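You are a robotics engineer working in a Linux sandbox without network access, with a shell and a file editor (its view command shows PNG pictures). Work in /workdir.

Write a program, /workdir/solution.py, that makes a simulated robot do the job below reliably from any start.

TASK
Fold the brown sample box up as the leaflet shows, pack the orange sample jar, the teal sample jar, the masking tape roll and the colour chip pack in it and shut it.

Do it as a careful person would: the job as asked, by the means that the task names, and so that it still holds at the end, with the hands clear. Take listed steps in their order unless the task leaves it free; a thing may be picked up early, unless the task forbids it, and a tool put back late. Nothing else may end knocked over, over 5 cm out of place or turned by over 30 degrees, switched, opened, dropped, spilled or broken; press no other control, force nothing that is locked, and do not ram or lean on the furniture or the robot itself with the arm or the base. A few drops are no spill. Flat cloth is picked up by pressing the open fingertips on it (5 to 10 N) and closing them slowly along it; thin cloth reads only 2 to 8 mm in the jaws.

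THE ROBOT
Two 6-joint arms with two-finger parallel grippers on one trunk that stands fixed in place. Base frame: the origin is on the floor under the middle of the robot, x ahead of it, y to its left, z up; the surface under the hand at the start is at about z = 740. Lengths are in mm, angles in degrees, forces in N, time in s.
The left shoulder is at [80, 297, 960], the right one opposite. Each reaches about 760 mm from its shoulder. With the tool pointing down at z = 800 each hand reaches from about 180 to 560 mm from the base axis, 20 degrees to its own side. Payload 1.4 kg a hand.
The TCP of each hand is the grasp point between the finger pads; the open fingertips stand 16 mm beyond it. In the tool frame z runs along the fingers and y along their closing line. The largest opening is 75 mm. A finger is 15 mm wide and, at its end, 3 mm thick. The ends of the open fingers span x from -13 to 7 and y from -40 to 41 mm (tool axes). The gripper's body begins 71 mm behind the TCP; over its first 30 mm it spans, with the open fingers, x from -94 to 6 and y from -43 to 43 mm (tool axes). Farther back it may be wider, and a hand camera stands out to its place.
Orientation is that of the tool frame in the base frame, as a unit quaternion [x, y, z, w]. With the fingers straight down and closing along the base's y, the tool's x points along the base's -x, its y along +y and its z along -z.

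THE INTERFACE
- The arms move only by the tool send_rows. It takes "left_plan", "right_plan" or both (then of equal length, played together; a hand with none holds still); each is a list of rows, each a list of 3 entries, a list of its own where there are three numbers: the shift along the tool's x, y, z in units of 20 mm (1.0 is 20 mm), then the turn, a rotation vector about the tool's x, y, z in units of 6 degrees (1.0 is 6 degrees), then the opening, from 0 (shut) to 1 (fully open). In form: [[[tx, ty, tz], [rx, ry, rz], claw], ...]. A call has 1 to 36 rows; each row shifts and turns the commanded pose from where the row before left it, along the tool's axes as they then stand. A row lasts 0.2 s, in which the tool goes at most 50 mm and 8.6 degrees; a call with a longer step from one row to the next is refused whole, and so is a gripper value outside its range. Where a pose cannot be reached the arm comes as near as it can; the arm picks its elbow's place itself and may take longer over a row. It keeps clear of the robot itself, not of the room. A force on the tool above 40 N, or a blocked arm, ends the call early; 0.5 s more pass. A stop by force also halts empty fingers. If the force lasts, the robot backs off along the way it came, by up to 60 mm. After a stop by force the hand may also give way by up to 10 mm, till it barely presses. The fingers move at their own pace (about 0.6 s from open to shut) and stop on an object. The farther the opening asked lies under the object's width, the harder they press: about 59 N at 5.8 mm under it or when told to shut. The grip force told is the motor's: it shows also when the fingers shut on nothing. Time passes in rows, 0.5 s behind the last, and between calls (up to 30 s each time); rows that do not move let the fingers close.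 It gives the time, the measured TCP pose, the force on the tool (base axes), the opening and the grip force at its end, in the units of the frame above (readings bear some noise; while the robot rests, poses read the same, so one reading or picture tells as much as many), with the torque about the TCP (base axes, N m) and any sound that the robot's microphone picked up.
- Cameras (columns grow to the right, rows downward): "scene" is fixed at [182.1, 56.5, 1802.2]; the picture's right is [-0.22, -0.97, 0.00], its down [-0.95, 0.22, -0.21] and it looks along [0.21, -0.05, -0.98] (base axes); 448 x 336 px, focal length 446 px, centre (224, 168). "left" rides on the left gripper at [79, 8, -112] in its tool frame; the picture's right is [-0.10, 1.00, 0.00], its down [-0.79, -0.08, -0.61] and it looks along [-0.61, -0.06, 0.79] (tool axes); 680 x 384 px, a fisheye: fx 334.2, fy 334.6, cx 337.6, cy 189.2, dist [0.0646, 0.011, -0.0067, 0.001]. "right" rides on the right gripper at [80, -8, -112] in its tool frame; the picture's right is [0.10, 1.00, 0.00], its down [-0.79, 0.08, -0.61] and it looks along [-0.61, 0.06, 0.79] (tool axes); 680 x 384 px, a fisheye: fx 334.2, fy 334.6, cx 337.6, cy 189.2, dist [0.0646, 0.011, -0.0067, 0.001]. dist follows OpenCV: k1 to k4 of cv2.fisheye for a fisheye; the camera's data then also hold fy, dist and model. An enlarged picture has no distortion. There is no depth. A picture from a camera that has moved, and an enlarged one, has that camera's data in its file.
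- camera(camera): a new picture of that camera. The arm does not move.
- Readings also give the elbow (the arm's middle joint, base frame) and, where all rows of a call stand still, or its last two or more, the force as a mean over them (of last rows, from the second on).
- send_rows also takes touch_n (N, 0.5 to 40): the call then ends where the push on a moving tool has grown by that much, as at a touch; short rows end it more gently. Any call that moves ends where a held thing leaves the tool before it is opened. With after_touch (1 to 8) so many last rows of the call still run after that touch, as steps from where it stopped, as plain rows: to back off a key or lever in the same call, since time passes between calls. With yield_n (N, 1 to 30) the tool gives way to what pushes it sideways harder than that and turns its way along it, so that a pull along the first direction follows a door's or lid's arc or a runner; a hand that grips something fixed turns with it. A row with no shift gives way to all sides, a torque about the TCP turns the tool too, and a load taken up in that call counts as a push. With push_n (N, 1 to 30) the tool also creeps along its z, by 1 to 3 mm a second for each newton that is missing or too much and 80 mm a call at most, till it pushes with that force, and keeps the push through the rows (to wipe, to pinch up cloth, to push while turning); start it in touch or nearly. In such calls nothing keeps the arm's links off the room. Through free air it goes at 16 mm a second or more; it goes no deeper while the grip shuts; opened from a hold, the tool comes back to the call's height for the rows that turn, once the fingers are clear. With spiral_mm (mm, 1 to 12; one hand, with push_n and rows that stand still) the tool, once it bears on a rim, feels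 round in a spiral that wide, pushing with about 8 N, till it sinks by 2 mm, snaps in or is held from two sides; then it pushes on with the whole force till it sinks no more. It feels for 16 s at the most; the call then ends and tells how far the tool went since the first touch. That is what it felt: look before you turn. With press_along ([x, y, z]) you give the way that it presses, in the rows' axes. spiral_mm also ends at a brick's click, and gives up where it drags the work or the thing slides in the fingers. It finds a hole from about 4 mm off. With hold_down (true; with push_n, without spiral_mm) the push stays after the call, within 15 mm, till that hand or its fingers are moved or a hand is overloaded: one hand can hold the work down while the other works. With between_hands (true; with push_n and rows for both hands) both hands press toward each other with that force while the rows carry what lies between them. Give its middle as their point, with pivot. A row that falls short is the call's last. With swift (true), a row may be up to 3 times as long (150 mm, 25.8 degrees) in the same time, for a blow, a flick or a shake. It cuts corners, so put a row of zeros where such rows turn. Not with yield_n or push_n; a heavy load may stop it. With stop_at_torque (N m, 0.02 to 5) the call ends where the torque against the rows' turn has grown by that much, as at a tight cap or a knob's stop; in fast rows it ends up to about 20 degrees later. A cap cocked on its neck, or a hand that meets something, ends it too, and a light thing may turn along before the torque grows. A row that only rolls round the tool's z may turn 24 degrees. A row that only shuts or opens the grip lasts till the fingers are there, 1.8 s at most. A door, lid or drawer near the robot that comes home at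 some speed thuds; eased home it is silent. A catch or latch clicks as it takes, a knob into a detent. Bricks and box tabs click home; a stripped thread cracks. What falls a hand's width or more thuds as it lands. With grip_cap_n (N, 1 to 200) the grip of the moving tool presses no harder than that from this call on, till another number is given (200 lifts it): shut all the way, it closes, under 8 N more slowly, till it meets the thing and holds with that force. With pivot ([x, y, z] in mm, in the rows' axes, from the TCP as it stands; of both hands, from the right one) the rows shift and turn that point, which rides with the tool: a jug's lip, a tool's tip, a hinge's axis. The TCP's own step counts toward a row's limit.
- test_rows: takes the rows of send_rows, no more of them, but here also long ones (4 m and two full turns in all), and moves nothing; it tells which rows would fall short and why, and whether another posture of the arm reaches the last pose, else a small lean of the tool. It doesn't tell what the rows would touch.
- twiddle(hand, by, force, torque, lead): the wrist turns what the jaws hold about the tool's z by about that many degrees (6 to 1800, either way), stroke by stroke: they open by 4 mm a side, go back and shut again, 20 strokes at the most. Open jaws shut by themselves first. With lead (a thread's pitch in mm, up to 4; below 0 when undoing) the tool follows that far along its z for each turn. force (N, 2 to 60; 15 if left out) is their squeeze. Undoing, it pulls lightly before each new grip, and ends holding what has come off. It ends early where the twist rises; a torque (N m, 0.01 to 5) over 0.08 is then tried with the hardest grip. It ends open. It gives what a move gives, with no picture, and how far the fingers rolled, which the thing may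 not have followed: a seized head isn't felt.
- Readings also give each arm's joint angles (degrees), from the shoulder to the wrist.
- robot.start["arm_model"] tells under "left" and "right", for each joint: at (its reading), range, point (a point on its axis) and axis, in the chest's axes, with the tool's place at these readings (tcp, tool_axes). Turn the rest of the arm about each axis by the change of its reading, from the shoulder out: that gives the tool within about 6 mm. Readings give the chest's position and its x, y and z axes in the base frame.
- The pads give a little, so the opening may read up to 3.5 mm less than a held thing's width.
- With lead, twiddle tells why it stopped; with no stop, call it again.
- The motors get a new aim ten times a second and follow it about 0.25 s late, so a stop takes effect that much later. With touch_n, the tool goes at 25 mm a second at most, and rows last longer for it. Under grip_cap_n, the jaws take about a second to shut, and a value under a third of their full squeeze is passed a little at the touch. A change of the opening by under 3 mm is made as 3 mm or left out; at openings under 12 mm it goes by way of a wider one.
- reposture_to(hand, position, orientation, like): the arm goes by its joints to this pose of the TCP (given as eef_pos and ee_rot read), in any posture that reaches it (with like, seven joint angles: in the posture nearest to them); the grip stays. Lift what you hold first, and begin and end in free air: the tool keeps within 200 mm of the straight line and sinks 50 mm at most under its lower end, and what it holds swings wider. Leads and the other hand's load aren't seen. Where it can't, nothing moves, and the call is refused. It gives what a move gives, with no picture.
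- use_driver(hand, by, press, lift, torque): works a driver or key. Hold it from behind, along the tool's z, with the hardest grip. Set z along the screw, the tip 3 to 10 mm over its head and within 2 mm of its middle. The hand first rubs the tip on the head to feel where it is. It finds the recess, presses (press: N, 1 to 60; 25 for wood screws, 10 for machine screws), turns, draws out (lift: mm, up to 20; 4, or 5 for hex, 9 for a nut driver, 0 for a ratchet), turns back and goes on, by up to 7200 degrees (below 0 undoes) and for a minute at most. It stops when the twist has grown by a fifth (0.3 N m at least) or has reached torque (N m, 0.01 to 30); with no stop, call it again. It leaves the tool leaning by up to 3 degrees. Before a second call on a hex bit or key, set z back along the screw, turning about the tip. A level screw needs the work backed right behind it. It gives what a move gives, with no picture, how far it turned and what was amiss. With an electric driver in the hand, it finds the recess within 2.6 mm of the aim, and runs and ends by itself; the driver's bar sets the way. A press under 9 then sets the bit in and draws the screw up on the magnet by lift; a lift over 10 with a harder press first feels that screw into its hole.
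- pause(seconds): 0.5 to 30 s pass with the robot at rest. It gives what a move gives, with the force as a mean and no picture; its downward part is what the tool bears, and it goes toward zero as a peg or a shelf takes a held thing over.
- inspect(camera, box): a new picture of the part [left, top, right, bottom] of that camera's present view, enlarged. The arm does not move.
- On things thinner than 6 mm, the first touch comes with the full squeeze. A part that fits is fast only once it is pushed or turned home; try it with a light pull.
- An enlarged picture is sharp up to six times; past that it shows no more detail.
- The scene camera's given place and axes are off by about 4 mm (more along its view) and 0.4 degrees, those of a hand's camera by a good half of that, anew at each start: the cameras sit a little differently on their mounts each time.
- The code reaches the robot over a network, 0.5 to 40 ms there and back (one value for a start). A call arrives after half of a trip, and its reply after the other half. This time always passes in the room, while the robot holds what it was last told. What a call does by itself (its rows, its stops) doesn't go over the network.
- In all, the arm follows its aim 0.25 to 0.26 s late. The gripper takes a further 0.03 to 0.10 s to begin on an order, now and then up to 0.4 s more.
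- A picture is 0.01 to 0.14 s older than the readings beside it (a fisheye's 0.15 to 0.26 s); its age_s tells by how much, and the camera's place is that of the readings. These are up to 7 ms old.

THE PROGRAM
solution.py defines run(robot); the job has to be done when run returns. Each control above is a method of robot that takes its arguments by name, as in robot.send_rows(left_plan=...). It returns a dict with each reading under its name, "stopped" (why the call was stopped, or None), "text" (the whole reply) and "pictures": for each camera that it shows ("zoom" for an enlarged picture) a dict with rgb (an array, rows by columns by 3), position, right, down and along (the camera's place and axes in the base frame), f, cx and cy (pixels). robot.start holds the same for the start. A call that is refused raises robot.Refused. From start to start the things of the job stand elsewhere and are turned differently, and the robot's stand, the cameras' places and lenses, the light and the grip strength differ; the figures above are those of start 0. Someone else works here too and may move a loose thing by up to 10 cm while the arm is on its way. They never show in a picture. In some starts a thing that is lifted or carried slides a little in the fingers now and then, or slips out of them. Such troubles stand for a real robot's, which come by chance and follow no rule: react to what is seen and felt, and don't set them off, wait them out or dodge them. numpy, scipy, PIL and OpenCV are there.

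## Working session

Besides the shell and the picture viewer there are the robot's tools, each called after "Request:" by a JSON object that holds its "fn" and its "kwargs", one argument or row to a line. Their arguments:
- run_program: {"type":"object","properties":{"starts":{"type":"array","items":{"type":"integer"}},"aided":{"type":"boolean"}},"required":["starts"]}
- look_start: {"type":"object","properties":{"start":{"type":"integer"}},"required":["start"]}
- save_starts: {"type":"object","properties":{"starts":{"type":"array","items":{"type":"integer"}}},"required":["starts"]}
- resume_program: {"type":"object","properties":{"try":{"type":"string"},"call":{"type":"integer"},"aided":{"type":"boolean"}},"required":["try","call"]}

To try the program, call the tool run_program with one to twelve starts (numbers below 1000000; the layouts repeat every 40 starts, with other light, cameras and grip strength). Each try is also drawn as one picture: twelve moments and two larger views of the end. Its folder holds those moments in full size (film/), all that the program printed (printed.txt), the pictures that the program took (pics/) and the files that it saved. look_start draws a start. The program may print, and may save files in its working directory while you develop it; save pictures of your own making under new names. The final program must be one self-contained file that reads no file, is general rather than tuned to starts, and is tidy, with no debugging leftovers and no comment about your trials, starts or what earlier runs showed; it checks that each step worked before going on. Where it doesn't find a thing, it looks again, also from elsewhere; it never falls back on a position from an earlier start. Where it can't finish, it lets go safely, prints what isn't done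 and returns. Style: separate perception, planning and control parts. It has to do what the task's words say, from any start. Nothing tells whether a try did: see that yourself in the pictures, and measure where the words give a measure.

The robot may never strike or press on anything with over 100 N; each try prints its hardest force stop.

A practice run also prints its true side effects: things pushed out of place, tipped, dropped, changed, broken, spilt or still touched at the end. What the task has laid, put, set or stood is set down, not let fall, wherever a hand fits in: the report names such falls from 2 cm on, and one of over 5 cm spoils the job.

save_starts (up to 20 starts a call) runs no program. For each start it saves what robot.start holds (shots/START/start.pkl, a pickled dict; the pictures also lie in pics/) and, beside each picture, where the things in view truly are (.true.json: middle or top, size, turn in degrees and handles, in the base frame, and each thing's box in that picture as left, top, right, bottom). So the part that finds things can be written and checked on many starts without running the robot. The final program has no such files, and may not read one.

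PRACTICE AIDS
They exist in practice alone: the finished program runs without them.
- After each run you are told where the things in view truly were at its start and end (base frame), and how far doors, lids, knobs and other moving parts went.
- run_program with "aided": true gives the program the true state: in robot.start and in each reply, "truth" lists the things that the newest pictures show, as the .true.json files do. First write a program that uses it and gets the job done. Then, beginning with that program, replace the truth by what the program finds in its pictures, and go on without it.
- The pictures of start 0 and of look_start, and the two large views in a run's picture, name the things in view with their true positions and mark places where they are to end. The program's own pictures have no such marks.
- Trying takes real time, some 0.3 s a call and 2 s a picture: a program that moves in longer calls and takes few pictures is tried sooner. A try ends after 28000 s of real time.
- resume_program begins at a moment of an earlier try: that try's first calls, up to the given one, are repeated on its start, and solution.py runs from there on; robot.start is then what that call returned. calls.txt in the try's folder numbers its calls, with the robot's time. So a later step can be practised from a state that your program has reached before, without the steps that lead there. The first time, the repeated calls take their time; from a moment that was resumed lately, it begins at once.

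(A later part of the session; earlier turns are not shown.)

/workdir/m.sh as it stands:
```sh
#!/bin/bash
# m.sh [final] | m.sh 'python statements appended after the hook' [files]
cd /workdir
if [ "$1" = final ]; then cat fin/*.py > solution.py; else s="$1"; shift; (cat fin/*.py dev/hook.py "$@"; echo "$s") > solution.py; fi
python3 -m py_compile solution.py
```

Request:
{"fn": "run_program", "kwargs": {
  "starts": [264,2020],
  "aided": true
}}

```text
start 264: the program ran to its end; ended at 228 s after 113 calls; force stops 0; side effects: none; picture: runs/104_start264/film.png
truly, at the start (base frame, mm): brown sample box middle [518.0, -185.0, 741.0], turned 177.0 degrees; orange sample jar middle [426.0, 165.0, 759.0], turned -84.0 degrees; brown sample box inside top [518.0, -187.0, 743.0], turned 177.0 degrees; teal sample jar middle [434.0, 89.0, 759.0], turned -84.0 degrees; masking tape roll middle [516.0, 173.0, 753.0], turned -174.0 degrees; colour chip pack middle [524.0, 97.0, 753.0], turned -84.0 degrees; brown sample box right front ear middle [406.0, -66.0, 741.0], turned to -0.0 degrees (shut 90.0, open 0.0); brown sample box right side middle [400.0, -178.0, 741.0], turned to 0.0 degrees (shut 90.0, open 0.0); folded teal t-shirt middle [514.0, 378.0, 792.0], turned -90.0 degrees; folded teal t-shirt middle [527.0, 377.0, 771.0], turned -89.0 degrees; folded teal t-shirt middle [518.0, 380.0, 750.0], turned -91.0 degrees; brown sample box right back ear middle [394.0, -291.0, 741.0], turned to 0.0 degrees (shut 90.0, open 0.0); brown sample box front wall middle [524.0, -72.0, 741.0], turned to -0.0 degrees (shut 90.0, open 0.0); brown sample box wall top middle [526.0, -42.0, 741.0], turned to -0.0 degrees (shut 90.0, open 0.0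); brown sample box inner wall middle [527.0, -13.0, 741.0], turned to -0.0 degrees (shut 90.0, open 0.0); picking tray middle [478.0, 132.0, 747.0], turned -84.0 degrees
truly, at the end (base frame, mm): brown sample box middle [430.0, -204.0, 742.0], turned -179.0 degrees; orange sample jar middle [426.0, 165.0, 759.0], turned -84.0 degrees; brown sample box inside top [430.0, -206.0, 743.0], turned -179.0 degrees; teal sample jar middle [434.0, 89.0, 759.0], turned -84.0 degrees; masking tape roll middle [516.0, 173.0, 753.0], turned -174.0 degrees; colour chip pack middle [524.0, 97.0, 753.0], turned -84.0 degrees; brown sample box right back ear middle [314.0, -319.0, 742.0], turned to 0.0 degrees (shut 90.0, open 0.0); brown sample box right side middle [312.0, -206.0, 742.0], turned to 0.0 degrees (shut 90.0, open 0.0); brown sample box back wall middle [432.0, -318.0, 742.0], turned to 0.0 degrees (shut 90.0, open 0.0); brown sample box right lid wing middle [326.0, -431.0, 742.0], turned to 0.0 degrees (shut 90.0, open 0.0); brown sample box lid middle [434.0, -425.0, 742.0], turned to -0.0 degrees (shut 90.0, open 0.0); brown sample box right front ear middle [311.0, -94.0, 742.0], turned to 0.0 degrees (shut 90.0, open 0.0); brown sample box left back ear middle [550.0, -315.0, 742.0], turned to 0.1 degrees (shut 90.0, open 0.0); brown sample box front wall middle [429.0, -91.0, 742.0], turned to 0.0 degrees (shut 90.0, open 0.0); brown sample box left side middle [549.0, -202.0, 742.0], turned to 0.1 degrees (shut 90.0, open 0.0); brown sample box left lid wing middle [542.0, -427.0, 742.0], turned to 0.0 degrees (shut 90.0, open 0.0)
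truly, parts that move: brown sample box right front ear turns from 90 (shut) to 0 (open) degrees: -0 at the start, -0 to -0 on the way, 0 at the end; brown sample box right side turns from 90 (shut) to 0 (open) degrees: 0 at the start, 0 to 0 on the way, 0 at the end; brown sample box right back ear turns from 90 (shut) to 0 (open) degrees: 0 at the start, 0 to 0 on the way, 0 at the end; brown sample box front wall turns from 90 (shut) to 0 (open) degrees: -0 at the start, -0 to -0 on the way, 0 at the end; brown sample box wall top turns from 90 (shut) to 0 (open) degrees: -0 at the start, -0 to -0 on the way, 0 at the end; brown sample box inner wall turns from 90 (shut) to 0 (open) degrees: -0 at the start, -0 to -0 on the way, 0 at the end; brown sample box back wall turns from 90 (shut) to 0 (open) degrees: -0 at the start, -0 to -0 on the way, 0 at the end; brown sample box right lid wing turns from 90 (shut) to 0 (open) degrees: 0 at the start, 0 to 0 on the way, 0 at the end

start 2020: the program ran to its end; ended at 195 s after 94 calls; force stops 0; side effects: none; picture: runs/104_start2020/film.png
truly, at the start (base frame, mm): brown sample box middle [290.0, -302.0, 741.0], turned -159.0 degrees; orange sample jar middle [326.0, 49.0, 759.0], turned -74.0 degrees; brown sample box inside top [290.0, -303.0, 743.0], turned -159.0 degrees; teal sample jar middle [346.0, -24.0, 759.0], turned -74.0 degrees; masking tape roll middle [413.0, 71.0, 753.0], turned -164.0 degrees; colour chip pack middle [433.0, -2.0, 753.0], turned -74.0 degrees; folded teal t-shirt middle [364.0, 278.0, 792.0], turned -90.0 degrees; brown sample box left side middle [400.0, -260.0, 741.0], turned to 0.0 degrees (shut 90.0, open 0.0); folded teal t-shirt middle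 [377.0, 277.0, 771.0], turned -89.0 degrees; brown sample box front wall middle [250.0, -196.0, 741.0], turned to -0.0 degrees (shut 90.0, open 0.0); brown sample box back wall middle [330.0, -408.0, 741.0], turned to -0.0 degrees (shut 90.0, open 0.0); folded teal t-shirt middle [368.0, 280.0, 750.0], turned -91.0 degrees; brown sample box left front ear middle [360.0, -155.0, 741.0], turned to -0.0 degrees (shut 90.0, open 0.0); brown sample box wall top middle [239.0, -168.0, 741.0], turned to 0.0 degrees (shut 90.0, open 0.0); brown sample box right side middle [179.0, -344.0, 741.0], turned to 0.0 degrees (shut 90.0, open 0.0); brown sample box left back ear middle [440.0, -365.0, 741.0], turned to 0.0 degrees (shut 90.0, open 0.0)
truly, at the end (base frame, mm): brown sample box middle [310.0, -332.0, 742.0], turned -159.0 degrees; orange sample jar middle [326.0, 49.0, 759.0], turned -74.0 degrees; brown sample box inside top [311.0, -333.0, 743.0], turned -159.0 degrees; teal sample jar middle [346.0, -24.0, 759.0], turned -74.0 degrees; masking tape roll middle [413.0, 71.0, 753.0], turned -164.0 degrees; colour chip pack middle [433.0, -2.0, 753.0], turned -74.0 degrees; brown sample box back wall middle [350.0, -437.0, 741.0], turned to -0.0 degrees (shut 90.0, open 0.0); brown sample box right back ear middle [240.0, -479.0, 742.0], turned to 0.0 degrees (shut 90.0, open 0.0); brown sample box lid middle [389.0, -538.0, 741.0], turned to 0.0 degrees (shut 90.0, open 0.0); brown sample box right side middle [200.0, -373.0, 742.0], turned to 0.0 degrees (shut 90.0, open 0.0); brown sample box right lid wing middle [289.0, -580.0, 742.0], turned to 0.0 degrees (shut 90.0, open 0.0); brown sample box left back ear middle [461.0, -395.0, 742.0], turned to 0.0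 degrees (shut 90.0, open 0.0); brown sample box left side middle [421.0, -290.0, 742.0], turned to 0.0 degrees (shut 90.0, open 0.0); brown sample box left lid wing middle [491.0, -503.0, 742.0], turned to 0.0 degrees (shut 90.0, open 0.0); brown sample box front wall middle [270.0, -226.0, 742.0], turned to 0.0 degrees (shut 90.0, open 0.0); brown sample box lid flap middle [426.0, -635.0, 741.0], turned to 0.0 degrees (shut 90.0, open 0.0)
truly, parts that move: brown sample box left side turns from 90 (shut) to 0 (open) degrees: 0 at the start, 0 to 0 on the way, 0 at the end; brown sample box front wall turns from 90 (shut) to 0 (open) degrees: -0 at the start, -0 to -0 on the way, 0 at the end; brown sample box back wall turns from 90 (shut) to 0 (open) degrees: -0 at the start, -0 to -0 on the way, -0 at the end; brown sample box left front ear turns from 90 (shut) to 0 (open) degrees: -0 at the start, -0 to -0 on the way, 0 at the end; brown sample box wall top turns from 90 (shut) to 0 (open) degrees: 0 at the start, 0 to 0 on the way, 0 at the end; brown sample box right side turns from 90 (shut) to 0 (open) degrees: 0 at the start, 0 to 0 on the way, 0 at the end; brown sample box left back ear turns from 90 (shut) to 0 (open) degrees: 0 at the start, 0 to 0 on the way, 0 at the end; brown sample box inner wall turns from 90 (shut) to 0 (open) degrees: 0 at the start, 0 to 0 on the way, 0 at the end
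```

```bash
cd /workdir && for s in 264 2020; do d=$(ls -d runs/*_start$s | tail -1); echo == $d; cut -c1-150 $d/dev.txt | head -24; ls $d/pics/*.png | xargs -n1 basename | head -20 | tr '\n' ' '; done; ./m.sh final
```

```text
== runs/104_start264
15 cal right 5 [ 0.3 -0.7  0.4 -4.3  2.1  2.5 -0.7 -2.3  3.4  0.   0.   0. ] cast [-4. -1.] err [19.1 -3.8 -0.5]
table edge 320.0 right -640.0 tray [494.4 120.7] [179.5 223.5] [478.0, 132.0, 747.0]
18 RAISED forced
table edge 320.0 right -640.0 tray [496.  127.1] [192.  228.4] [478.0, 132.0, 747.0]
24 RAISED forced
table edge 320.0 right -640.0 tray [496.  127.1] [192.  228.4] [478.0, 132.0, 747.0]
30 RAISED forced
table edge 315.0 right -640.0 tray [496.  127.1] [192.  228.4] [478.0, 132.0, 747.0]
36 RAISED forced
table edge 315.0 right -640.0 tray [496.  127.1] [192.  228.4] [478.0, 132.0, 747.0]
42-51 drag [ 440. -210.   -4.] room 12 cost 0 al 0.94/70 [-4.  -0.   4.2  0.9] 
54  see 0.99  [ 467. -204.   -0.] err [19. -4. -0.] near -0/0 far -0/0
54-62 drag [ 440. -210.   -0.] room 24 cost 0 al 0.87/119 [-0.9  3.7  1.6  0.5] 
65  see 0.97  [ 447. -206.    0.] err [17. -2. -1.] near 1/0 far -1/0
86 cal right 12 [ 0.2 -0.6  0.3 -4.5  2.   2.4 -0.8 -1.9  3.8  0.1  0.1 -0. ] cast [-4. -1.] err [19.3 -2.5 -0.3]
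table edge 315.0 right -640.0 tray [496.7 127.4] [191.3 229.5] [478.0, 132.0, 747.0]
108 cal left 7 [-0.7  1.3 -1.6  4.1  1.9  3.4  1.5 -1.8  1.4 -0.3  0.2  0. ] cast [-4. -3.] err [2.5 0.8 1.1]
112  see 0.99  [ 449. -207.    1.] err [19. -3. -0.] 
== CK 113 t 228 next fold_sides real 162
cpu 13 real 162
000_left.png 000_right.png 000_scene.png 004_right.png 008_right.png 012_right.png 016_right.png 019_right.png 023_scene.png 027_right.png 031_right.png 034_right.png 038_right.png 042_right.png 046_right.png 049_right.png 053_right.png 057_right.png 069_right.png 073_right.png == runs/104_start2020
16 cal right 5 [-2.1 -0.6  0.7  0.8 -0.1  2.6 -0.9 -3.  -1.1 -0.1 -0.   0.1] cast [ 0. -3.] err [-7.  -7.5 -2.6]
table edge 125.0 right -785.0 tray [395.1  11.9] [201.5 216.9] None
19 RAISED forced
table edge 125.0 right -785.0 tray [395.6  12.6] [201.3 218.3] [382.0, 25.0, 747.0]
22 RAISED forced
table edge 125.0 right -785.0 tray [395.6  12.6] [201.3 218.3] [382.0, 25.0, 747.0]
28 RAISED forced
table edge 125.0 right -785.0 tray [392.6  11.4] [202.4 222.7] [382.0, 25.0, 747.0]
34 RAISED forced
table edge 125.0 right -785.0 tray [392.6  11.4] [202.4 222.7] [382.0, 25.0, 747.0]
37-46 drag [ 300. -340.   18.] room 26 cost 0 al 0.97/74 [ 1.4  0.  -0.3  0. ] 
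49  see 0.86  [ 304. -342.   18.] err [ -6. -10.  -3.] near 1/0 far -1/0
73 cal right 12 [-2.7 -0.4  0.5  0.7 -0.3  2.3 -0.6 -2.5 -1.3  0.  -0.1  0. ] cast [ 0. -3.] err [-7.4 -9.3 -2.7]
table edge 125.0 right -785.0 tray [394.   10.9] [206.1 225.1] [382.0, 25.0, 747.0]
89 cal left 5 [ 1.5  0.7 -0.3 -0.8  1.4  1.9  0.7 -1.4 -1.1 -0.2  0.2 -0. ] cast [-15. -12.] err [ -8.2 -10.4  -1.9]
93  see 0.94  [ 303. -343.   18.] err [ -7. -11.  -3.] 
== CK 94 t 195 next fold_sides real 139
cpu 11 real 139
000_left.png 000_right.png 000_scene.png 005_right.png 008_right.png 012_right.png 016_right.png 019_right.png 023_scene.png 027_right.png 031_right.png 035_right.png 039_right.png 043_right.png 046_right.png 050_right.png 061_right.png 065_right.png 069_right.png 073_right.png xargs: basename: terminated by signal 13
xargs: basename: terminated by signal 13
```

```bash
cd /workdir && ./m.sh final && rm -rf fin_105 && cp -r fin fin_105 && cp solution.py solution_105.py && grep -c "" solution.py && grep -n -i "truth\|pickle\|open(\|imwrite\|debug\|start [0-9]" solution.py; diff solution_100.py solution.py
```

```text
2322
734c734
<             mat = steep & (top_map(view, (red < -0.22) & (yellow > 0.08) & (yellow < 0.5) & (light > 3.3)) > 0.5)
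---
>             mat = steep & (top_map(view, (red < -0.18) & (yellow > 0.07) & (yellow < 0.5) & (light > 3.3)) > 0.5)
736c736
<             blue |= steep & (top_map(view, (red < -0.22) & (yellow < -0.25) & (light > 3.0), TABLE + 8) > 0.5)
---
>             blue |= steep & (top_map(view, (red < -0.11) & (yellow < 0.3 * red - 0.1) & (light > 3.0), TABLE + 8) > 0.5)
1976a1977,1988
>     def map_table(self, views, scenes):
>         """Maps the table from the right hand's and the scene camera's pictures; if they do not suffice, the hand looks round."""
>         arm = self.arms['right']
>         for spot in ((0, 330), (0, 220), (-60, -250), (-60, 0)):
>             with contextlib.suppress(Failure):
>                 return Table(arm.calibration.revise(views) + scenes)
>             for yaw in (0, 60):
>                 T = look_pose(arm, self.box, self.box.at(*spot), (yaw, 0, 0), (220, 160))
>                 if T is not None and self.go('right', T):
>                     views.append(self.rig.look('right'))
>         return Table(views + scenes)
> 
1987c1999
<         self.table = Table(views + [self.rig.scene, scene])
---
>         self.table = self.map_table(views, [self.rig.scene, scene])
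1991c2003
<         self.table = Table(self.arms['right'].calibration.revise(views) + [self.rig.scene, scene])
---
>         self.table = self.map_table(views, [self.rig.scene, scene])
```

Request:
{"fn": "run_program", "kwargs": {
  "starts": [264,2020,281,283,288,293,297,301,304,307,311,319]
}}

```text
start 264: the program ran to its end; ended at 2218 s after 1101 calls; force stops 1, the hardest at 40 N; side effects: none; picture: runs/105_start264/film.png
truly, at the start (base frame, mm): brown sample box middle [518.0, -185.0, 741.0], turned 177.0 degrees; orange sample jar middle [426.0, 165.0, 759.0], turned -84.0 degrees; brown sample box inside top [518.0, -187.0, 743.0], turned 177.0 degrees; teal sample jar middle [434.0, 89.0, 759.0], turned -84.0 degrees; masking tape roll middle [516.0, 173.0, 753.0], turned -174.0 degrees; colour chip pack middle [524.0, 97.0, 753.0], turned -84.0 degrees; brown sample box right front ear middle [406.0, -66.0, 741.0], turned to -0.0 degrees (shut 90.0, open 0.0); brown sample box right side middle [400.0, -178.0, 741.0], turned to 0.0 degrees (shut 90.0, open 0.0); folded teal t-shirt middle [514.0, 378.0, 792.0], turned -90.0 degrees; folded teal t-shirt middle [527.0, 377.0, 771.0], turned -89.0 degrees; folded teal t-shirt middle [518.0, 380.0, 750.0], turned -91.0 degrees; brown sample box right back ear middle [394.0, -291.0, 741.0], turned to 0.0 degrees (shut 90.0, open 0.0); brown sample box front wall middle [524.0, -72.0, 741.0], turned to -0.0 degrees (shut 90.0, open 0.0); brown sample box wall top middle [526.0, -42.0, 741.0], turned to -0.0 degrees (shut 90.0, open 0.0); brown sample box inner wall middle [527.0, -13.0, 741.0], turned to -0.0 degrees (shut 90.0, open 0.0); picking tray middle [478.0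, 132.0, 747.0], turned -84.0 degrees
truly, at the end (base frame, mm): brown sample box middle [429.0, -155.0, 741.0], turned 169.0 degrees; orange sample jar middle [435.0, -201.0, 758.0], turned 168.0 degrees; brown sample box inside top [429.0, -157.0, 743.0], turned 169.0 degrees; teal sample jar middle [374.0, -189.0, 758.0], turned 145.0 degrees; masking tape roll middle [475.0, -132.0, 752.0], turned 151.0 degrees; colour chip pack middle [398.0, -123.0, 752.0], turned 159.0 degrees; folded teal t-shirt middle [514.0, 378.0, 792.0], turned -90.0 degrees; folded teal t-shirt middle [527.0, 377.0, 771.0], turned -89.0 degrees; folded teal t-shirt middle [518.0, 380.0, 750.0], turned -91.0 degrees; mini roller sleeve middle [367.0, -721.0, 770.0], turned -180.0 degrees; stencil brush middle [367.0, -779.0, 781.0], turned -180.0 degrees; sanding block middle [457.0, -675.0, 758.0], turned -90.0 degrees; brown sample box right back ear middle [352.0, -225.0, 768.0], turned to 89.5 degrees (shut 90.0, open 0.0); brown sample box back wall middle [412.0, -241.0, 768.0], turned to 87.7 degrees (shut 90.0, open 0.0); picking tray middle [481.0, 135.0, 747.0], turned -85.0 degrees; pink tape roll middle [367.0, -846.0, 749.0], turned -180.0 degrees
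truly, parts that move: brown sample box right front ear turns from 90 (shut) to 0 (open) degrees: -0 at the start, -19.1 to 146.2 on the way, 89.6 at the end; brown sample box right side turns from 90 (shut) to 0 (open) degrees: 0 at the start, 0 to 143.1 on the way, 89.7 at the end; brown sample box right back ear turns from 90 (shut) to 0 (open) degrees: 0 at the start, -19.1 to 147.7 on the way, 89.5 at the end; brown sample box front wall turns from 90 (shut) to 0 (open) degrees: -0 at the start, -0.1 to 91.2 on the way, 89.5 at the end; brown sample box wall top turns from 90 (shut) to 0 (open) degrees: -0 at the start, -0.4 to 97.2 on the way, 92.7 at the end; brown sample box inner wall turns from 90 (shut) to 0 (open) degrees: -0 at the start, -0 to 102.1 on the way, 86.5 at the end; brown sample box back wall turns from 90 (shut) to 0 (open) degrees: -0 at the start, -1.1 to 90.5 on the way, 87.7 at the end; brown sample box right lid wing turns from 90 (shut) to 0 (open) degrees: 0 at the start, 0 to 153.4 on the way, 90.8 at the end

start 2020: the program ran to its end; ended at 1484 s after 732 calls; force stops 0; side effects: none; picture: runs/105_start2020/film.png
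truly, at the start (base frame, mm): brown sample box middle [290.0, -302.0, 741.0], turned -159.0 degrees; orange sample jar middle [326.0, 49.0, 759.0], turned -74.0 degrees; brown sample box inside top [290.0, -303.0, 743.0], turned -159.0 degrees; teal sample jar middle [346.0, -24.0, 759.0], turned -74.0 degrees; masking tape roll middle [413.0, 71.0, 753.0], turned -164.0 degrees; colour chip pack middle [433.0, -2.0, 753.0], turned -74.0 degrees; folded teal t-shirt middle [364.0, 278.0, 792.0], turned -90.0 degrees; brown sample box left side middle [400.0, -260.0, 741.0], turned to 0.0 degrees (shut 90.0, open 0.0); folded teal t-shirt middle [377.0, 277.0, 771.0], turned -89.0 degrees; brown sample box front wall middle [250.0, -196.0, 741.0], turned to -0.0 degrees (shut 90.0, open 0.0); brown sample box back wall middle [330.0, -408.0, 741.0], turned to -0.0 degrees (shut 90.0, open 0.0); folded teal t-shirt middle [368.0, 280.0, 750.0], turned -91.0 degrees; brown sample box left front ear middle [360.0, -155.0, 741.0], turned to -0.0 degrees (shut 90.0, open 0.0); brown sample box wall top middle [239.0, -168.0, 741.0], turned to 0.0 degrees (shut 90.0, open 0.0); brown sample box right side middle [179.0, -344.0, 741.0], turned to 0.0 degrees (shut 90.0, open 0.0); brown sample box left back ear middle [440.0, -365.0, 741.0], turned to 0.0 degrees (shut 90.0, open 0.0)
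truly, at the end (base frame, mm): brown sample box middle [397.0, -232.0, 741.0], turned 168.0 degrees; orange sample jar middle [326.0, 49.0, 759.0], turned -74.0 degrees; brown sample box inside top [397.0, -234.0, 743.0], turned 168.0 degrees; teal sample jar middle [346.0, -24.0, 759.0], turned -74.0 degrees; masking tape roll middle [413.0, 71.0, 753.0], turned -164.0 degrees; colour chip pack middle [433.0, -2.0, 753.0], turned -74.0 degrees; brown sample box lid flap middle [337.0, -513.0, 850.0], turned to 60.6 degrees (shut 90.0, open 0.0); brown sample box right lid wing middle [271.0, -415.0, 816.0], turned to 94.4 degrees (shut 90.0, open 0.0); brown sample box lid middle [353.0, -437.0, 796.0], turned to -1.1 degrees (shut 90.0, open 0.0); brown sample box left lid wing middle [440.0, -451.0, 816.0], turned to 89.2 degrees (shut 90.0, open 0.0); folded teal t-shirt middle [364.0, 278.0, 792.0], turned -90.0 degrees; folded teal t-shirt middle [377.0, 277.0, 771.0], turned -89.0 degrees; folded teal t-shirt middle [368.0, 280.0, 750.0], turned -91.0 degrees; brown sample box right back ear middle [318.0, -302.0, 768.0], turned to 87.5 degrees (shut 90.0, open 0.0); brown sample box back wall middle [374.0, -341.0, 753.0], turned to 24.5 degrees (shut 90.0, open 0.0); brown sample box left back ear middle [440.0, -329.0, 768.0], turned to 86.2 degrees (shut 90.0, open 0.0)
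truly, parts that move: brown sample box left side turns from 90 (shut) to 0 (open) degrees: 0 at the start, 0 to 148.2 on the way, 89.3 at the end; brown sample box front wall turns from 90 (shut) to 0 (open) degrees: -0 at the start, -0.1 to 90.5 on the way, 89.5 at the end; brown sample box back wall turns from 90 (shut) to 0 (open) degrees: -0 at the start, -1.5 to 25.7 on the way, 24.5 at the end; brown sample box left front ear turns from 90 (shut) to 0 (open) degrees: -0 at the start, -27.8 to 145.6 on the way, 89.6 at the end; brown sample box wall top turns from 90 (shut) to 0 (open) degrees: 0 at the start, -0.4 to 91.1 on the way, 86.8 at the end; brown sample box right side turns from 90 (shut) to 0 (open) degrees: 0 at the start, 0 to 151.8 on the way, 89.3 at the end; brown sample box left back ear turns from 90 (shut) to 0 (open) degrees: 0 at the start, -28 to 145.1 on the way, 86.2 at the end; brown sample box inner wall turns from 90 (shut) to 0 (open) degrees: 0 at the start, 0 to 109.3 on the way, 92.4 at the end
Stopped because the right arm cannot reach the box where it lies. Not done: raising the back wall, packing the things, shutting the lid.

start 281: the program ran to its end; ended at 1665 s after 845 calls; force stops 2, the hardest at 40 N; side effects: none; picture: runs/105_start281/film.png
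truly, at the start (base frame, mm): brown sample box middle [389.0, -294.0, 741.0], turned -161.0 degrees; orange sample jar middle [331.0, 59.0, 759.0], turned -73.0 degrees; brown sample box inside top [390.0, -296.0, 743.0], turned -161.0 degrees; teal sample jar middle [353.0, -14.0, 759.0], turned -73.0 degrees; masking tape roll middle [417.0, 83.0, 753.0], turned -163.0 degrees; colour chip pack middle [440.0, 11.0, 753.0], turned -73.0 degrees; folded teal t-shirt middle [414.0, 278.0, 792.0], turned -90.0 degrees; brown sample box front wall middle [353.0, -187.0, 741.0], turned to -0.0 degrees (shut 90.0, open 0.0); brown sample box right side middle [277.0, -332.0, 741.0], turned to -0.0 degrees (shut 90.0, open 0.0); brown sample box right front ear middle [241.0, -226.0, 741.0], turned to -0.0 degrees (shut 90.0, open 0.0); brown sample box wall top middle [343.0, -159.0, 741.0], turned to 0.0 degrees (shut 90.0, open 0.0); folded teal t-shirt middle [427.0, 277.0, 771.0], turned -89.0 degrees; brown sample box inner wall middle [334.0, -131.0, 741.0], turned to 0.0 degrees (shut 90.0, open 0.0); folded teal t-shirt middle [418.0, 280.0, 750.0], turned -91.0 degrees; brown sample box back wall middle [426.0, -402.0, 741.0], turned to -0.0 degrees (shut 90.0, open 0.0); brown sample box left side middle [501.0, -256.0, 741.0], turned to 0.0 degrees (shut 90.0, open 0.0)
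truly, at the end (base frame, mm): brown sample box middle [455.0, -220.0, 741.0], turned 173.0 degrees; orange sample jar middle [460.0, -267.0, 758.0], turned -21.0 degrees; brown sample box inside top [455.0, -221.0, 743.0], turned 173.0 degrees; teal sample jar middle [403.0, -255.0, 758.0], turned -99.0 degrees; masking tape roll middle [491.0, -199.0, 752.0], turned -132.0 degrees; colour chip pack middle [424.0, -189.0, 752.0], turned -157.0 degrees; folded teal t-shirt middle [414.0, 278.0, 792.0], turned -90.0 degrees; folded teal t-shirt middle [427.0, 277.0, 771.0], turned -89.0 degrees; folded teal t-shirt middle [418.0, 280.0, 750.0], turned -91.0 degrees; brown sample box right back ear middle [383.0, -295.0, 768.0], turned to 89.5 degrees (shut 90.0, open 0.0); brown sample box back wall middle [444.0, -307.0, 768.0], turned to 87.7 degrees (shut 90.0, open 0.0); sanding block middle [357.0, -775.0, 758.0], turned -90.0 degrees; mini roller sleeve middle [267.0, -821.0, 770.0], turned 180.0 degrees; brown sample box left back ear middle [507.0, -310.0, 768.0], turned to 89.5 degrees (shut 90.0, open 0.0); brown sample box right lid wing middle [368.0, -213.0, 770.0], turned to 89.8 degrees (shut 90.0, open 0.0); brown sample box right side middle [364.0, -208.0, 768.0], turned to 89.7 degrees (shut 90.0, open 0.0)
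truly, parts that move: brown sample box front wall turns from 90 (shut) to 0 (open) degrees: -0 at the start, -0.1 to 90.6 on the way, 89.5 at the end; brown sample box right side turns from 90 (shut) to 0 (open) degrees: -0 at the start, -0 to 149.6 on the way, 89.7 at the end; brown sample box right front ear turns from 90 (shut) to 0 (open) degrees: -0 at the start, -39.8 to 146.3 on the way, 89.6 at the end; brown sample box wall top turns from 90 (shut) to 0 (open) degrees: 0 at the start, -0.2 to 87.3 on the way, 84.8 at the end; brown sample box inner wall turns from 90 (shut) to 0 (open) degrees: 0 at the start, 0 to 119.6 on the way, 94.4 at the end; brown sample box back wall turns from 90 (shut) to 0 (open) degrees: -0 at the start, -0.3 to 90.5 on the way, 87.7 at the end; brown sample box left side turns from 90 (shut) to 0 (open) degrees: 0 at the start, 0 to 148.8 on the way, 89.7 at the end; brown sample box left front ear turns from 90 (shut) to 0 (open) degrees: -0 at the start, -30.3 to 146.6 on the way, 89.6 at the end

start 283: the program ran to its end; ended at 1881 s after 929 calls; force stops 1, the hardest at 47 N; side effects: none; picture: runs/105_start283/film.png
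truly, at the start (base frame, mm): brown sample box middle [326.0, -279.0, 741.0], turned 177.0 degrees; orange sample jar middle [289.0, 150.0, 759.0], turned -92.0 degrees; brown sample box inside top [326.0, -281.0, 743.0], turned 177.0 degrees; teal sample jar middle [286.0, 74.0, 759.0], turned -92.0 degrees; masking tape roll middle [379.0, 144.0, 753.0], turned 178.0 degrees; colour chip pack middle [376.0, 68.0, 753.0], turned -92.0 degrees; brown sample box front wall middle [331.0, -166.0, 741.0], turned to -0.0 degrees (shut 90.0, open 0.0); brown sample box wall top middle [332.0, -136.0, 741.0], turned to -0.0 degrees (shut 90.0, open 0.0); brown sample box right front ear middle [213.0, -161.0, 741.0], turned to -0.0 degrees (shut 90.0, open 0.0); picking tray middle [335.0, 110.0, 747.0], turned -92.0 degrees; brown sample box inner wall middle [334.0, -107.0, 741.0], turned to -0.0 degrees (shut 90.0, open 0.0); brown sample box right side middle [208.0, -274.0, 741.0], turned to 0.0 degrees (shut 90.0, open 0.0); brown sample box left front ear middle [449.0, -172.0, 741.0], turned to -0.0 degrees (shut 90.0, open 0.0); brown sample box left side middle [444.0, -285.0, 741.0], turned to 0.0 degrees (shut 90.0, open 0.0); brown sample box back wall middle [321.0, -392.0, 741.0], turned to -0.0 degrees (shut 90.0, open 0.0); folded teal t-shirt middle [364.0, 328.0, 792.0], turned -90.0 degrees
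truly, at the end (base frame, mm): brown sample box middle [424.0, -148.0, 741.0], turned 177.0 degrees; orange sample jar middle [430.0, -195.0, 758.0], turned 6.0 degrees; brown sample box inside top [424.0, -150.0, 743.0], turned 177.0 degrees; teal sample jar middle [370.0, -191.0, 758.0], turned -76.0 degrees; masking tape roll middle [460.0, -127.0, 752.0], turned -145.0 degrees; colour chip pack middle [386.0, -119.0, 752.0], turned -133.0 degrees; folded teal t-shirt middle [364.0, 328.0, 792.0], turned -90.0 degrees; folded teal t-shirt middle [377.0, 327.0, 771.0], turned -89.0 degrees; folded teal t-shirt middle [368.0, 330.0, 750.0], turned -91.0 degrees; sanding block middle [307.0, -725.0, 758.0], turned -90.0 degrees; mini roller sleeve middle [217.0, -771.0, 770.0], turned 180.0 degrees; stencil brush middle [217.0, -829.0, 781.0], turned 180.0 degrees; brown sample box right back ear middle [357.0, -228.0, 768.0], turned to 89.6 degrees (shut 90.0, open 0.0); brown sample box back wall middle [419.0, -236.0, 768.0], turned to 87.8 degrees (shut 90.0, open 0.0); picking tray middle [339.0, 112.0, 747.0], turned -92.0 degrees
truly, parts that move: brown sample box front wall turns from 90 (shut) to 0 (open) degrees: -0 at the start, -0.4 to 90.5 on the way, 89.5 at the end; brown sample box wall top turns from 90 (shut) to 0 (open) degrees: -0 at the start, -0.4 to 90.3 on the way, 87.2 at the end; brown sample box right front ear turns from 90 (shut) to 0 (open) degrees: -0 at the start, -27.8 to 144.4 on the way, 89.6 at the end; brown sample box inner wall turns from 90 (shut) to 0 (open) degrees: -0 at the start, -0 to 118.2 on the way, 92 at the end; brown sample box right side turns from 90 (shut) to 0 (open) degrees: 0 at the start, 0 to 148.2 on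 the way, 89.7 at the end; brown sample box left front ear turns from 90 (shut) to 0 (open) degrees: -0 at the start, -26.2 to 145.5 on the way, 89.6 at the end; brown sample box left side turns from 90 (shut) to 0 (open) degrees: 0 at the start, 0 to 147.1 on the way, 89.7 at the end; brown sample box back wall turns from 90 (shut) to 0 (open) degrees: -0 at the start, -0.7 to 90.5 on the way, 87.8 at the end

start 288: the program ran to its end; ended at 1675 s after 814 calls; force stops 1, the hardest at 40 N; side effects: none; picture: runs/105_start288/film.png
truly, at the start (base frame, mm): brown sample box middle [350.0, -208.0, 741.0], turned -154.0 degrees; orange sample jar middle [316.0, 169.0, 759.0], turned -79.0 degrees; brown sample box inside top [351.0, -209.0, 743.0], turned -154.0 degrees; teal sample jar middle [330.0, 94.0, 759.0], turned -79.0 degrees; masking tape roll middle [404.0, 184.0, 753.0], turned -169.0 degrees; colour chip pack middle [419.0, 109.0, 753.0], turned -79.0 degrees; brown sample box wall top middle [287.0, -79.0, 741.0], turned to 0.0 degrees (shut 90.0, open 0.0); brown sample box front wall middle [300.0, -106.0, 741.0], turned to -0.0 degrees (shut 90.0, open 0.0); brown sample box inner wall middle [275.0, -53.0, 741.0], turned to 0.0 degrees (shut 90.0, open 0.0); picking tray middle [370.0, 141.0, 747.0], turned -79.0 degrees; brown sample box right front ear middle [195.0, -158.0, 741.0], turned to -0.0 degrees (shut 90.0, open 0.0); brown sample box right side middle [244.0, -260.0, 741.0], turned to 0.0 degrees (shut 90.0, open 0.0); brown sample box left front ear middle [407.0, -55.0, 741.0], turned to -0.0 degrees (shut 90.0, open 0.0); brown sample box left side middle [456.0, -156.0, 741.0], turned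 to 0.0 degrees (shut 90.0, open 0.0); folded teal t-shirt middle [414.0, 378.0, 792.0], turned -90.0 degrees; folded teal t-shirt middle [427.0, 377.0, 771.0], turned -89.0 degrees
truly, at the end (base frame, mm): brown sample box middle [455.0, -124.0, 741.0], turned 174.0 degrees; orange sample jar middle [461.0, -172.0, 758.0], turned 176.0 degrees; brown sample box inside top [455.0, -126.0, 743.0], turned 174.0 degrees; teal sample jar middle [399.0, -166.0, 758.0], turned -46.0 degrees; masking tape roll middle [488.0, -106.0, 752.0], turned -155.0 degrees; colour chip pack middle [422.0, -95.0, 752.0], turned -76.0 degrees; folded teal t-shirt middle [414.0, 378.0, 792.0], turned -90.0 degrees; folded teal t-shirt middle [427.0, 377.0, 771.0], turned -89.0 degrees; folded teal t-shirt middle [418.0, 380.0, 750.0], turned -91.0 degrees; mini roller sleeve middle [267.0, -721.0, 770.0], turned 180.0 degrees; sanding block middle [357.0, -675.0, 758.0], turned -90.0 degrees; stencil brush middle [267.0, -779.0, 781.0], turned 180.0 degrees; pink tape roll middle [267.0, -846.0, 749.0], turned 180.0 degrees; picking tray middle [372.0, 138.0, 747.0], turned -79.0 degrees; brown sample box right back ear middle [384.0, -201.0, 768.0], turned to 89.5 degrees (shut 90.0, open 0.0); brown sample box back wall middle [446.0, -211.0, 768.0], turned to 87.8 degrees (shut 90.0, open 0.0)
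truly, parts that move: brown sample box wall top turns from 90 (shut) to 0 (open) degrees: 0 at the start, -0.4 to 90.1 on the way, 86.6 at the end; brown sample box front wall turns from 90 (shut) to 0 (open) degrees: -0 at the start, -0.1 to 90.6 on the way, 89.5 at the end; brown sample box inner wall turns from 90 (shut) to 0 (open) degrees: 0 at the start, 0 to 126.4 on the way, 92.8 at the end; brown sample box right front ear turns from 90 (shut) to 0 (open) degrees: -0 at the start, -27.9 to 145.7 on the way, 89.6 at the end; brown sample box right side turns from 90 (shut) to 0 (open) degrees: 0 at the start, 0 to 146.5 on the way, 89.7 at the end; brown sample box left front ear turns from 90 (shut) to 0 (open) degrees: -0 at the start, -27.8 to 146.4 on the way, 89.6 at the end; brown sample box left side turns from 90 (shut) to 0 (open) degrees: 0 at the start, 0 to 148 on the way, 89.7 at the end; brown sample box right back ear turns from 90 (shut) to 0 (open) degrees: 0 at the start, -27.9 to 147.6 on the way, 89.5 at the end

start 293: the program ran to its end; ended at 1852 s after 891 calls; force stops 2, the hardest at 40 N; side effects: none; picture: runs/105_start293/film.png
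truly, at the start (base frame, mm): brown sample box middle [294.0, -129.0, 741.0], turned -173.0 degrees; orange sample jar middle [310.0, 212.0, 759.0], turned -86.0 degrees; brown sample box inside top [294.0, -131.0, 743.0], turned -173.0 degrees; teal sample jar middle [315.0, 136.0, 759.0], turned -86.0 degrees; masking tape roll middle [400.0, 217.0, 753.0], turned -176.0 degrees; colour chip pack middle [405.0, 141.0, 753.0], turned -86.0 degrees; picking tray middle [360.0, 178.0, 747.0], turned -86.0 degrees; brown sample box front wall middle [280.0, -17.0, 741.0], turned to -0.0 degrees (shut 90.0, open 0.0); brown sample box wall top middle [276.0, 13.0, 741.0], turned to -0.0 degrees (shut 90.0, open 0.0); brown sample box right side middle [177.0, -144.0, 741.0], turned to 0.0 degrees (shut 90.0, open 0.0); brown sample box inner wall middle [272.0, 42.0, 741.0], turned to -0.0 degrees (shut 90.0, open 0.0); brown sample box right front ear middle [163.0, -33.0, 741.0], turned to -0.0 degrees (shut 90.0, open 0.0); brown sample box left side middle [411.0, -114.0, 741.0], turned to 0.0 degrees (shut 90.0, open 0.0); brown sample box left front ear middle [397.0, -3.0, 741.0], turned to -0.0 degrees (shut 90.0, open 0.0); brown sample box back wall middle [308.0, -242.0, 741.0], turned to -0.0 degrees (shut 90.0, open 0.0); brown sample box right back ear middle [191.0, -256.0, 741.0], turned to 0.0 degrees (shut 90.0, open 0.0)
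truly, at the end (base frame, mm): brown sample box middle [458.0, -137.0, 741.0], turned 177.0 degrees; orange sample jar middle [456.0, -182.0, 758.0], turned -148.0 degrees; teal sample jar middle [411.0, -179.0, 758.0], turned -47.0 degrees; masking tape roll middle [496.0, -117.0, 752.0], turned 161.0 degrees; colour chip pack middle [420.0, -107.0, 752.0], turned 169.0 degrees; folded teal t-shirt middle [364.0, 428.0, 792.0], turned -90.0 degrees; folded teal t-shirt middle [377.0, 427.0, 771.0], turned -89.0 degrees; folded teal t-shirt middle [368.0, 430.0, 750.0], turned -91.0 degrees; sanding block middle [307.0, -625.0, 758.0], turned -90.0 degrees; mini roller sleeve middle [217.0, -671.0, 770.0], turned 180.0 degrees; stencil brush middle [217.0, -729.0, 781.0], turned 180.0 degrees; pink tape roll middle [217.0, -796.0, 749.0], turned 180.0 degrees; picking tray middle [365.0, 175.0, 747.0], turned -87.0 degrees; brown sample box right back ear middle [391.0, -217.0, 768.0], turned to 89.5 degrees (shut 90.0, open 0.0); brown sample box back wall middle [453.0, -225.0, 768.0], turned to 87.7 degrees (shut 90.0, open 0.0); wooden caddy middle [428.0, -825.0, 775.0], turned -90.0 degrees
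truly, parts that move: brown sample box front wall turns from 90 (shut) to 0 (open) degrees: -0 at the start, -0.2 to 90.5 on the way, 89.5 at the end; brown sample box wall top turns from 90 (shut) to 0 (open) degrees: -0 at the start, -0.4 to 91.4 on the way, 89.1 at the end; brown sample box right side turns from 90 (shut) to 0 (open) degrees: 0 at the start, 0 to 156.5 on the way, 89.7 at the end; brown sample box inner wall turns from 90 (shut) to 0 (open) degrees: -0 at the start, -0 to 111.1 on the way, 90.1 at the end; brown sample box right front ear turns from 90 (shut) to 0 (open) degrees: -0 at the start, -64.1 to 145.6 on the way, 89.6 at the end; brown sample box left side turns from 90 (shut) to 0 (open) degrees: 0 at the start, 0 to 148.8 on the way, 89.7 at the end; brown sample box left front ear turns from 90 (shut) to 0 (open) degrees: -0 at the start, -30.6 to 144.5 on the way, 89.6 at the end; brown sample box back wall turns from 90 (shut) to 0 (open) degrees: -0 at the start, -0.7 to 90.5 on the way, 87.7 at the end

start 297: the program ran to its end; ended at 1881 s after 891 calls; force stops 0; side effects: none; picture: runs/105_start297/film.png
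truly, at the start (base frame, mm): brown sample box middle [404.0, -114.0, 741.0], turned -171.0 degrees; orange sample jar middle [305.0, 228.0, 759.0], turned -87.0 degrees; brown sample box inside top [404.0, -115.0, 743.0], turned -171.0 degrees; teal sample jar middle [309.0, 152.0, 759.0], turned -87.0 degrees; masking tape roll middle [395.0, 231.0, 753.0], turned -177.0 degrees; colour chip pack middle [399.0, 155.0, 753.0], turned -87.0 degrees; brown sample box right front ear middle [270.0, -21.0, 741.0], turned to -0.0 degrees (shut 90.0, open 0.0); picking tray middle [355.0, 193.0, 747.0], turned -87.0 degrees; brown sample box right side middle [287.0, -132.0, 741.0], turned to -0.0 degrees (shut 90.0, open 0.0); brown sample box front wall middle [386.0, -2.0, 741.0], turned to -0.0 degrees (shut 90.0, open 0.0); brown sample box wall top middle [382.0, 28.0, 741.0], turned to 0.0 degrees (shut 90.0, open 0.0); brown sample box inner wall middle [377.0, 57.0, 741.0], turned to 0.0 degrees (shut 90.0, open 0.0); folded teal t-shirt middle [364.0, 478.0, 792.0], turned -90.0 degrees; folded teal t-shirt middle [377.0, 477.0, 771.0], turned -89.0 degrees; brown sample box right back ear middle [305.0, -243.0, 741.0], turned to 0.0 degrees (shut 90.0, open 0.0); folded teal t-shirt middle [368.0, 480.0, 750.0], turned -91.0 degrees
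truly, at the end (base frame, mm): brown sample box middle [379.0, -90.0, 741.0], turned 172.0 degrees; orange sample jar middle [389.0, -134.0, 758.0], turned 126.0 degrees; brown sample box inside top [379.0, -92.0, 743.0], turned 172.0 degrees; teal sample jar middle [331.0, -127.0, 758.0], turned -54.0 degrees; masking tape roll middle [424.0, -69.0, 752.0], turned 157.0 degrees; colour chip pack middle [349.0, -61.0, 752.0], turned -158.0 degrees; folded teal t-shirt middle [364.0, 478.0, 792.0], turned -90.0 degrees; folded teal t-shirt middle [377.0, 477.0, 771.0], turned -89.0 degrees; mini roller sleeve middle [217.0, -621.0, 770.0], turned -180.0 degrees; sanding block middle [307.0, -575.0, 758.0], turned -90.0 degrees; folded teal t-shirt middle [368.0, 480.0, 750.0], turned -91.0 degrees; stencil brush middle [217.0, -679.0, 781.0], turned -180.0 degrees; pink tape roll middle [217.0, -746.0, 749.0], turned -180.0 degrees; picking tray middle [355.0, 193.0, 747.0], turned -87.0 degrees; wooden caddy middle [428.0, -775.0, 775.0], turned -90.0 degrees; green tape roll middle [217.0, -829.0, 749.0], turned -180.0 degrees
truly, parts that move: brown sample box right front ear turns from 90 (shut) to 0 (open) degrees: -0 at the start, -23.5 to 146.5 on the way, 89.6 at the end; brown sample box right side turns from 90 (shut) to 0 (open) degrees: -0 at the start, -0 to 146.4 on the way, 89.7 at the end; brown sample box front wall turns from 90 (shut) to 0 (open) degrees: -0 at the start, -0.3 to 90.5 on the way, 89.5 at the end; brown sample box wall top turns from 90 (shut) to 0 (open) degrees: 0 at the start, -0.4 to 90.2 on the way, 87.1 at the end; brown sample box inner wall turns from 90 (shut) to 0 (open) degrees: 0 at the start, 0 to 121.5 on the way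, 92.2 at the end; brown sample box right back ear turns from 90 (shut) to 0 (open) degrees: 0 at the start, -23.8 to 145.6 on the way, 89.5 at the end; brown sample box left front ear turns from 90 (shut) to 0 (open) degrees: -0 at the start, -25.3 to 144.5 on the way, 89.6 at the end; brown sample box back wall turns from 90 (shut) to 0 (open) degrees: -0 at the start, -0.8 to 90.5 on the way, 87.8 at the end

start 301: the program ran to its end; ended at 1782 s after 852 calls; force stops 2, the hardest at 40 N; side effects: none; picture: runs/105_start301/film.png
truly, at the start (base frame, mm): brown sample box middle [396.0, -242.0, 741.0], turned 157.0 degrees; orange sample jar middle [322.0, 130.0, 759.0], turned -85.0 degrees; brown sample box inside top [395.0, -243.0, 743.0], turned 157.0 degrees; teal sample jar middle [329.0, 55.0, 759.0], turned -85.0 degrees; masking tape roll middle [412.0, 136.0, 753.0], turned -175.0 degrees; colour chip pack middle [418.0, 61.0, 753.0], turned -85.0 degrees; brown sample box right side middle [287.0, -196.0, 741.0], turned to 0.0 degrees (shut 90.0, open 0.0); folded teal t-shirt middle [414.0, 328.0, 792.0], turned -90.0 degrees; brown sample box right front ear middle [330.0, -92.0, 741.0], turned to -0.0 degrees (shut 90.0, open 0.0); folded teal t-shirt middle [427.0, 327.0, 771.0], turned -89.0 degrees; brown sample box right back ear middle [243.0, -300.0, 741.0], turned to 0.0 degrees (shut 90.0, open 0.0); folded teal t-shirt middle [418.0, 330.0, 750.0], turned -91.0 degrees; brown sample box front wall middle [439.0, -137.0, 741.0], turned to -0.0 degrees (shut 90.0, open 0.0); brown sample box wall top middle [451.0, -109.0, 741.0], turned to -0.0 degrees (shut 90.0, open 0.0); brown sample box back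 wall middle [352.0, -346.0, 741.0], turned to -0.0 degrees (shut 90.0, open 0.0); brown sample box inner wall middle [462.0, -82.0, 741.0], turned to -0.0 degrees (shut 90.0, open 0.0)
truly, at the end (base frame, mm): brown sample box middle [440.0, -159.0, 741.0], turned 167.0 degrees; orange sample jar middle [434.0, -204.0, 758.0], turned -112.0 degrees; brown sample box inside top [440.0, -161.0, 743.0], turned 167.0 degrees; teal sample jar middle [382.0, -189.0, 758.0], turned -54.0 degrees; masking tape roll middle [472.0, -147.0, 752.0], turned 173.0 degrees; colour chip pack middle [410.0, -126.0, 752.0], turned 18.0 degrees; folded teal t-shirt middle [414.0, 328.0, 792.0], turned -90.0 degrees; folded teal t-shirt middle [427.0, 327.0, 771.0], turned -89.0 degrees; folded teal t-shirt middle [418.0, 330.0, 750.0], turned -91.0 degrees; mini roller sleeve middle [267.0, -771.0, 770.0], turned 180.0 degrees; sanding block middle [357.0, -725.0, 758.0], turned -90.0 degrees; stencil brush middle [267.0, -829.0, 781.0], turned 180.0 degrees; brown sample box right back ear middle [360.0, -226.0, 768.0], turned to 89.5 degrees (shut 90.0, open 0.0); brown sample box back wall middle [420.0, -244.0, 768.0], turned to 87.7 degrees (shut 90.0, open 0.0); picking tray middle [378.0, 94.0, 747.0], turned -85.0 degrees
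truly, parts that move: brown sample box right side turns from 90 (shut) to 0 (open) degrees: 0 at the start, 0 to 148.9 on the way, 89.7 at the end; brown sample box right front ear turns from 90 (shut) to 0 (open) degrees: -0 at the start, -36.8 to 143.1 on the way, 89.6 at the end; brown sample box right back ear turns from 90 (shut) to 0 (open) degrees: 0 at the start, -36.7 to 146.3 on the way, 89.5 at the end; brown sample box front wall turns from 90 (shut) to 0 (open) degrees: -0 at the start, -0.1 to 90.5 on the way, 89.5 at the end; brown sample box wall top turns from 90 (shut) to 0 (open) degrees: -0 at the start, -0.4 to 90.9 on the way, 87.7 at the end; brown sample box back wall turns from 90 (shut) to 0 (open) degrees: -0 at the start, -1.3 to 90.5 on the way, 87.7 at the end; brown sample box inner wall turns from 90 (shut) to 0 (open) degrees: -0 at the start, -0 to 127.4 on the way, 91.5 at the end; brown sample box right lid wing turns from 90 (shut) to 0 (open) degrees: 0 at the start, 0 to 154.8 on the way, 91.6 at the end

start 304: the program ran to its end; ended at 2459 s after 1121 calls; force stops 3, the hardest at 40 N; side effects: none; picture: runs/105_start304/film.png
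truly, at the start (base frame, mm): brown sample box middle [518.0, -185.0, 741.0], turned 177.0 degrees; orange sample jar middle [426.0, 165.0, 759.0], turned -84.0 degrees; brown sample box inside top [518.0, -187.0, 743.0], turned 177.0 degrees; teal sample jar middle [434.0, 89.0, 759.0], turned -84.0 degrees; masking tape roll middle [516.0, 173.0, 753.0], turned -174.0 degrees; colour chip pack middle [524.0, 97.0, 753.0], turned -84.0 degrees; brown sample box right front ear middle [406.0, -66.0, 741.0], turned to -0.0 degrees (shut 90.0, open 0.0); picking tray middle [478.0, 132.0, 747.0], turned -84.0 degrees; brown sample box right side middle [400.0, -179.0, 741.0], turned to 0.0 degrees (shut 90.0, open 0.0); brown sample box right back ear middle [394.0, -291.0, 741.0], turned to 0.0 degrees (shut 90.0, open 0.0); brown sample box front wall middle [524.0, -72.0, 741.0], turned to -0.0 degrees (shut 90.0, open 0.0); brown sample box inner wall middle [527.0, -13.0, 741.0], turned to -0.0 degrees (shut 90.0, open 0.0); brown sample box wall top middle [526.0, -42.0, 741.0], turned to -0.0 degrees (shut 90.0, open 0.0); folded teal t-shirt middle [514.0, 378.0, 792.0], turned -90.0 degrees; folded teal t-shirt middle [527.0, 377.0, 771.0], turned -89.0 degrees; folded teal t-shirt middle [518.0, 380.0, 750.0], turned -91.0 degrees
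truly, at the end (base frame, mm): brown sample box middle [429.0, -101.0, 741.0], turned 174.0 degrees; orange sample jar middle [435.0, -143.0, 758.0], turned -49.0 degrees; brown sample box inside top [429.0, -103.0, 743.0], turned 174.0 degrees; teal sample jar middle [434.0, 89.0, 759.0], turned -84.0 degrees; masking tape roll middle [471.0, -80.0, 752.0], turned 120.0 degrees; colour chip pack middle [390.0, -72.0, 752.0], turned -75.0 degrees; brown sample box lid flap middle [403.0, -357.0, 893.0], turned to 58.6 degrees (shut 90.0, open 0.0); brown sample box right lid wing middle [324.0, -276.0, 841.0], turned to 90.3 degrees (shut 90.0, open 0.0); folded teal t-shirt middle [514.0, 378.0, 792.0], turned -90.0 degrees; folded teal t-shirt middle [527.0, 377.0, 771.0], turned -89.0 degrees; folded teal t-shirt middle [518.0, 380.0, 750.0], turned -91.0 degrees; brown sample box lid middle [409.0, -294.0, 823.0], turned to -0.9 degrees (shut 90.0, open 0.0); mini roller sleeve middle [367.0, -721.0, 770.0], turned 180.0 degrees; stencil brush middle [367.0, -779.0, 781.0], turned 180.0 degrees; sanding block middle [457.0, -675.0, 758.0], turned -90.0 degrees; brown sample box left lid wing middle [498.0, -294.0, 841.0], turned to 88.2 degrees (shut 90.0, open 0.0)
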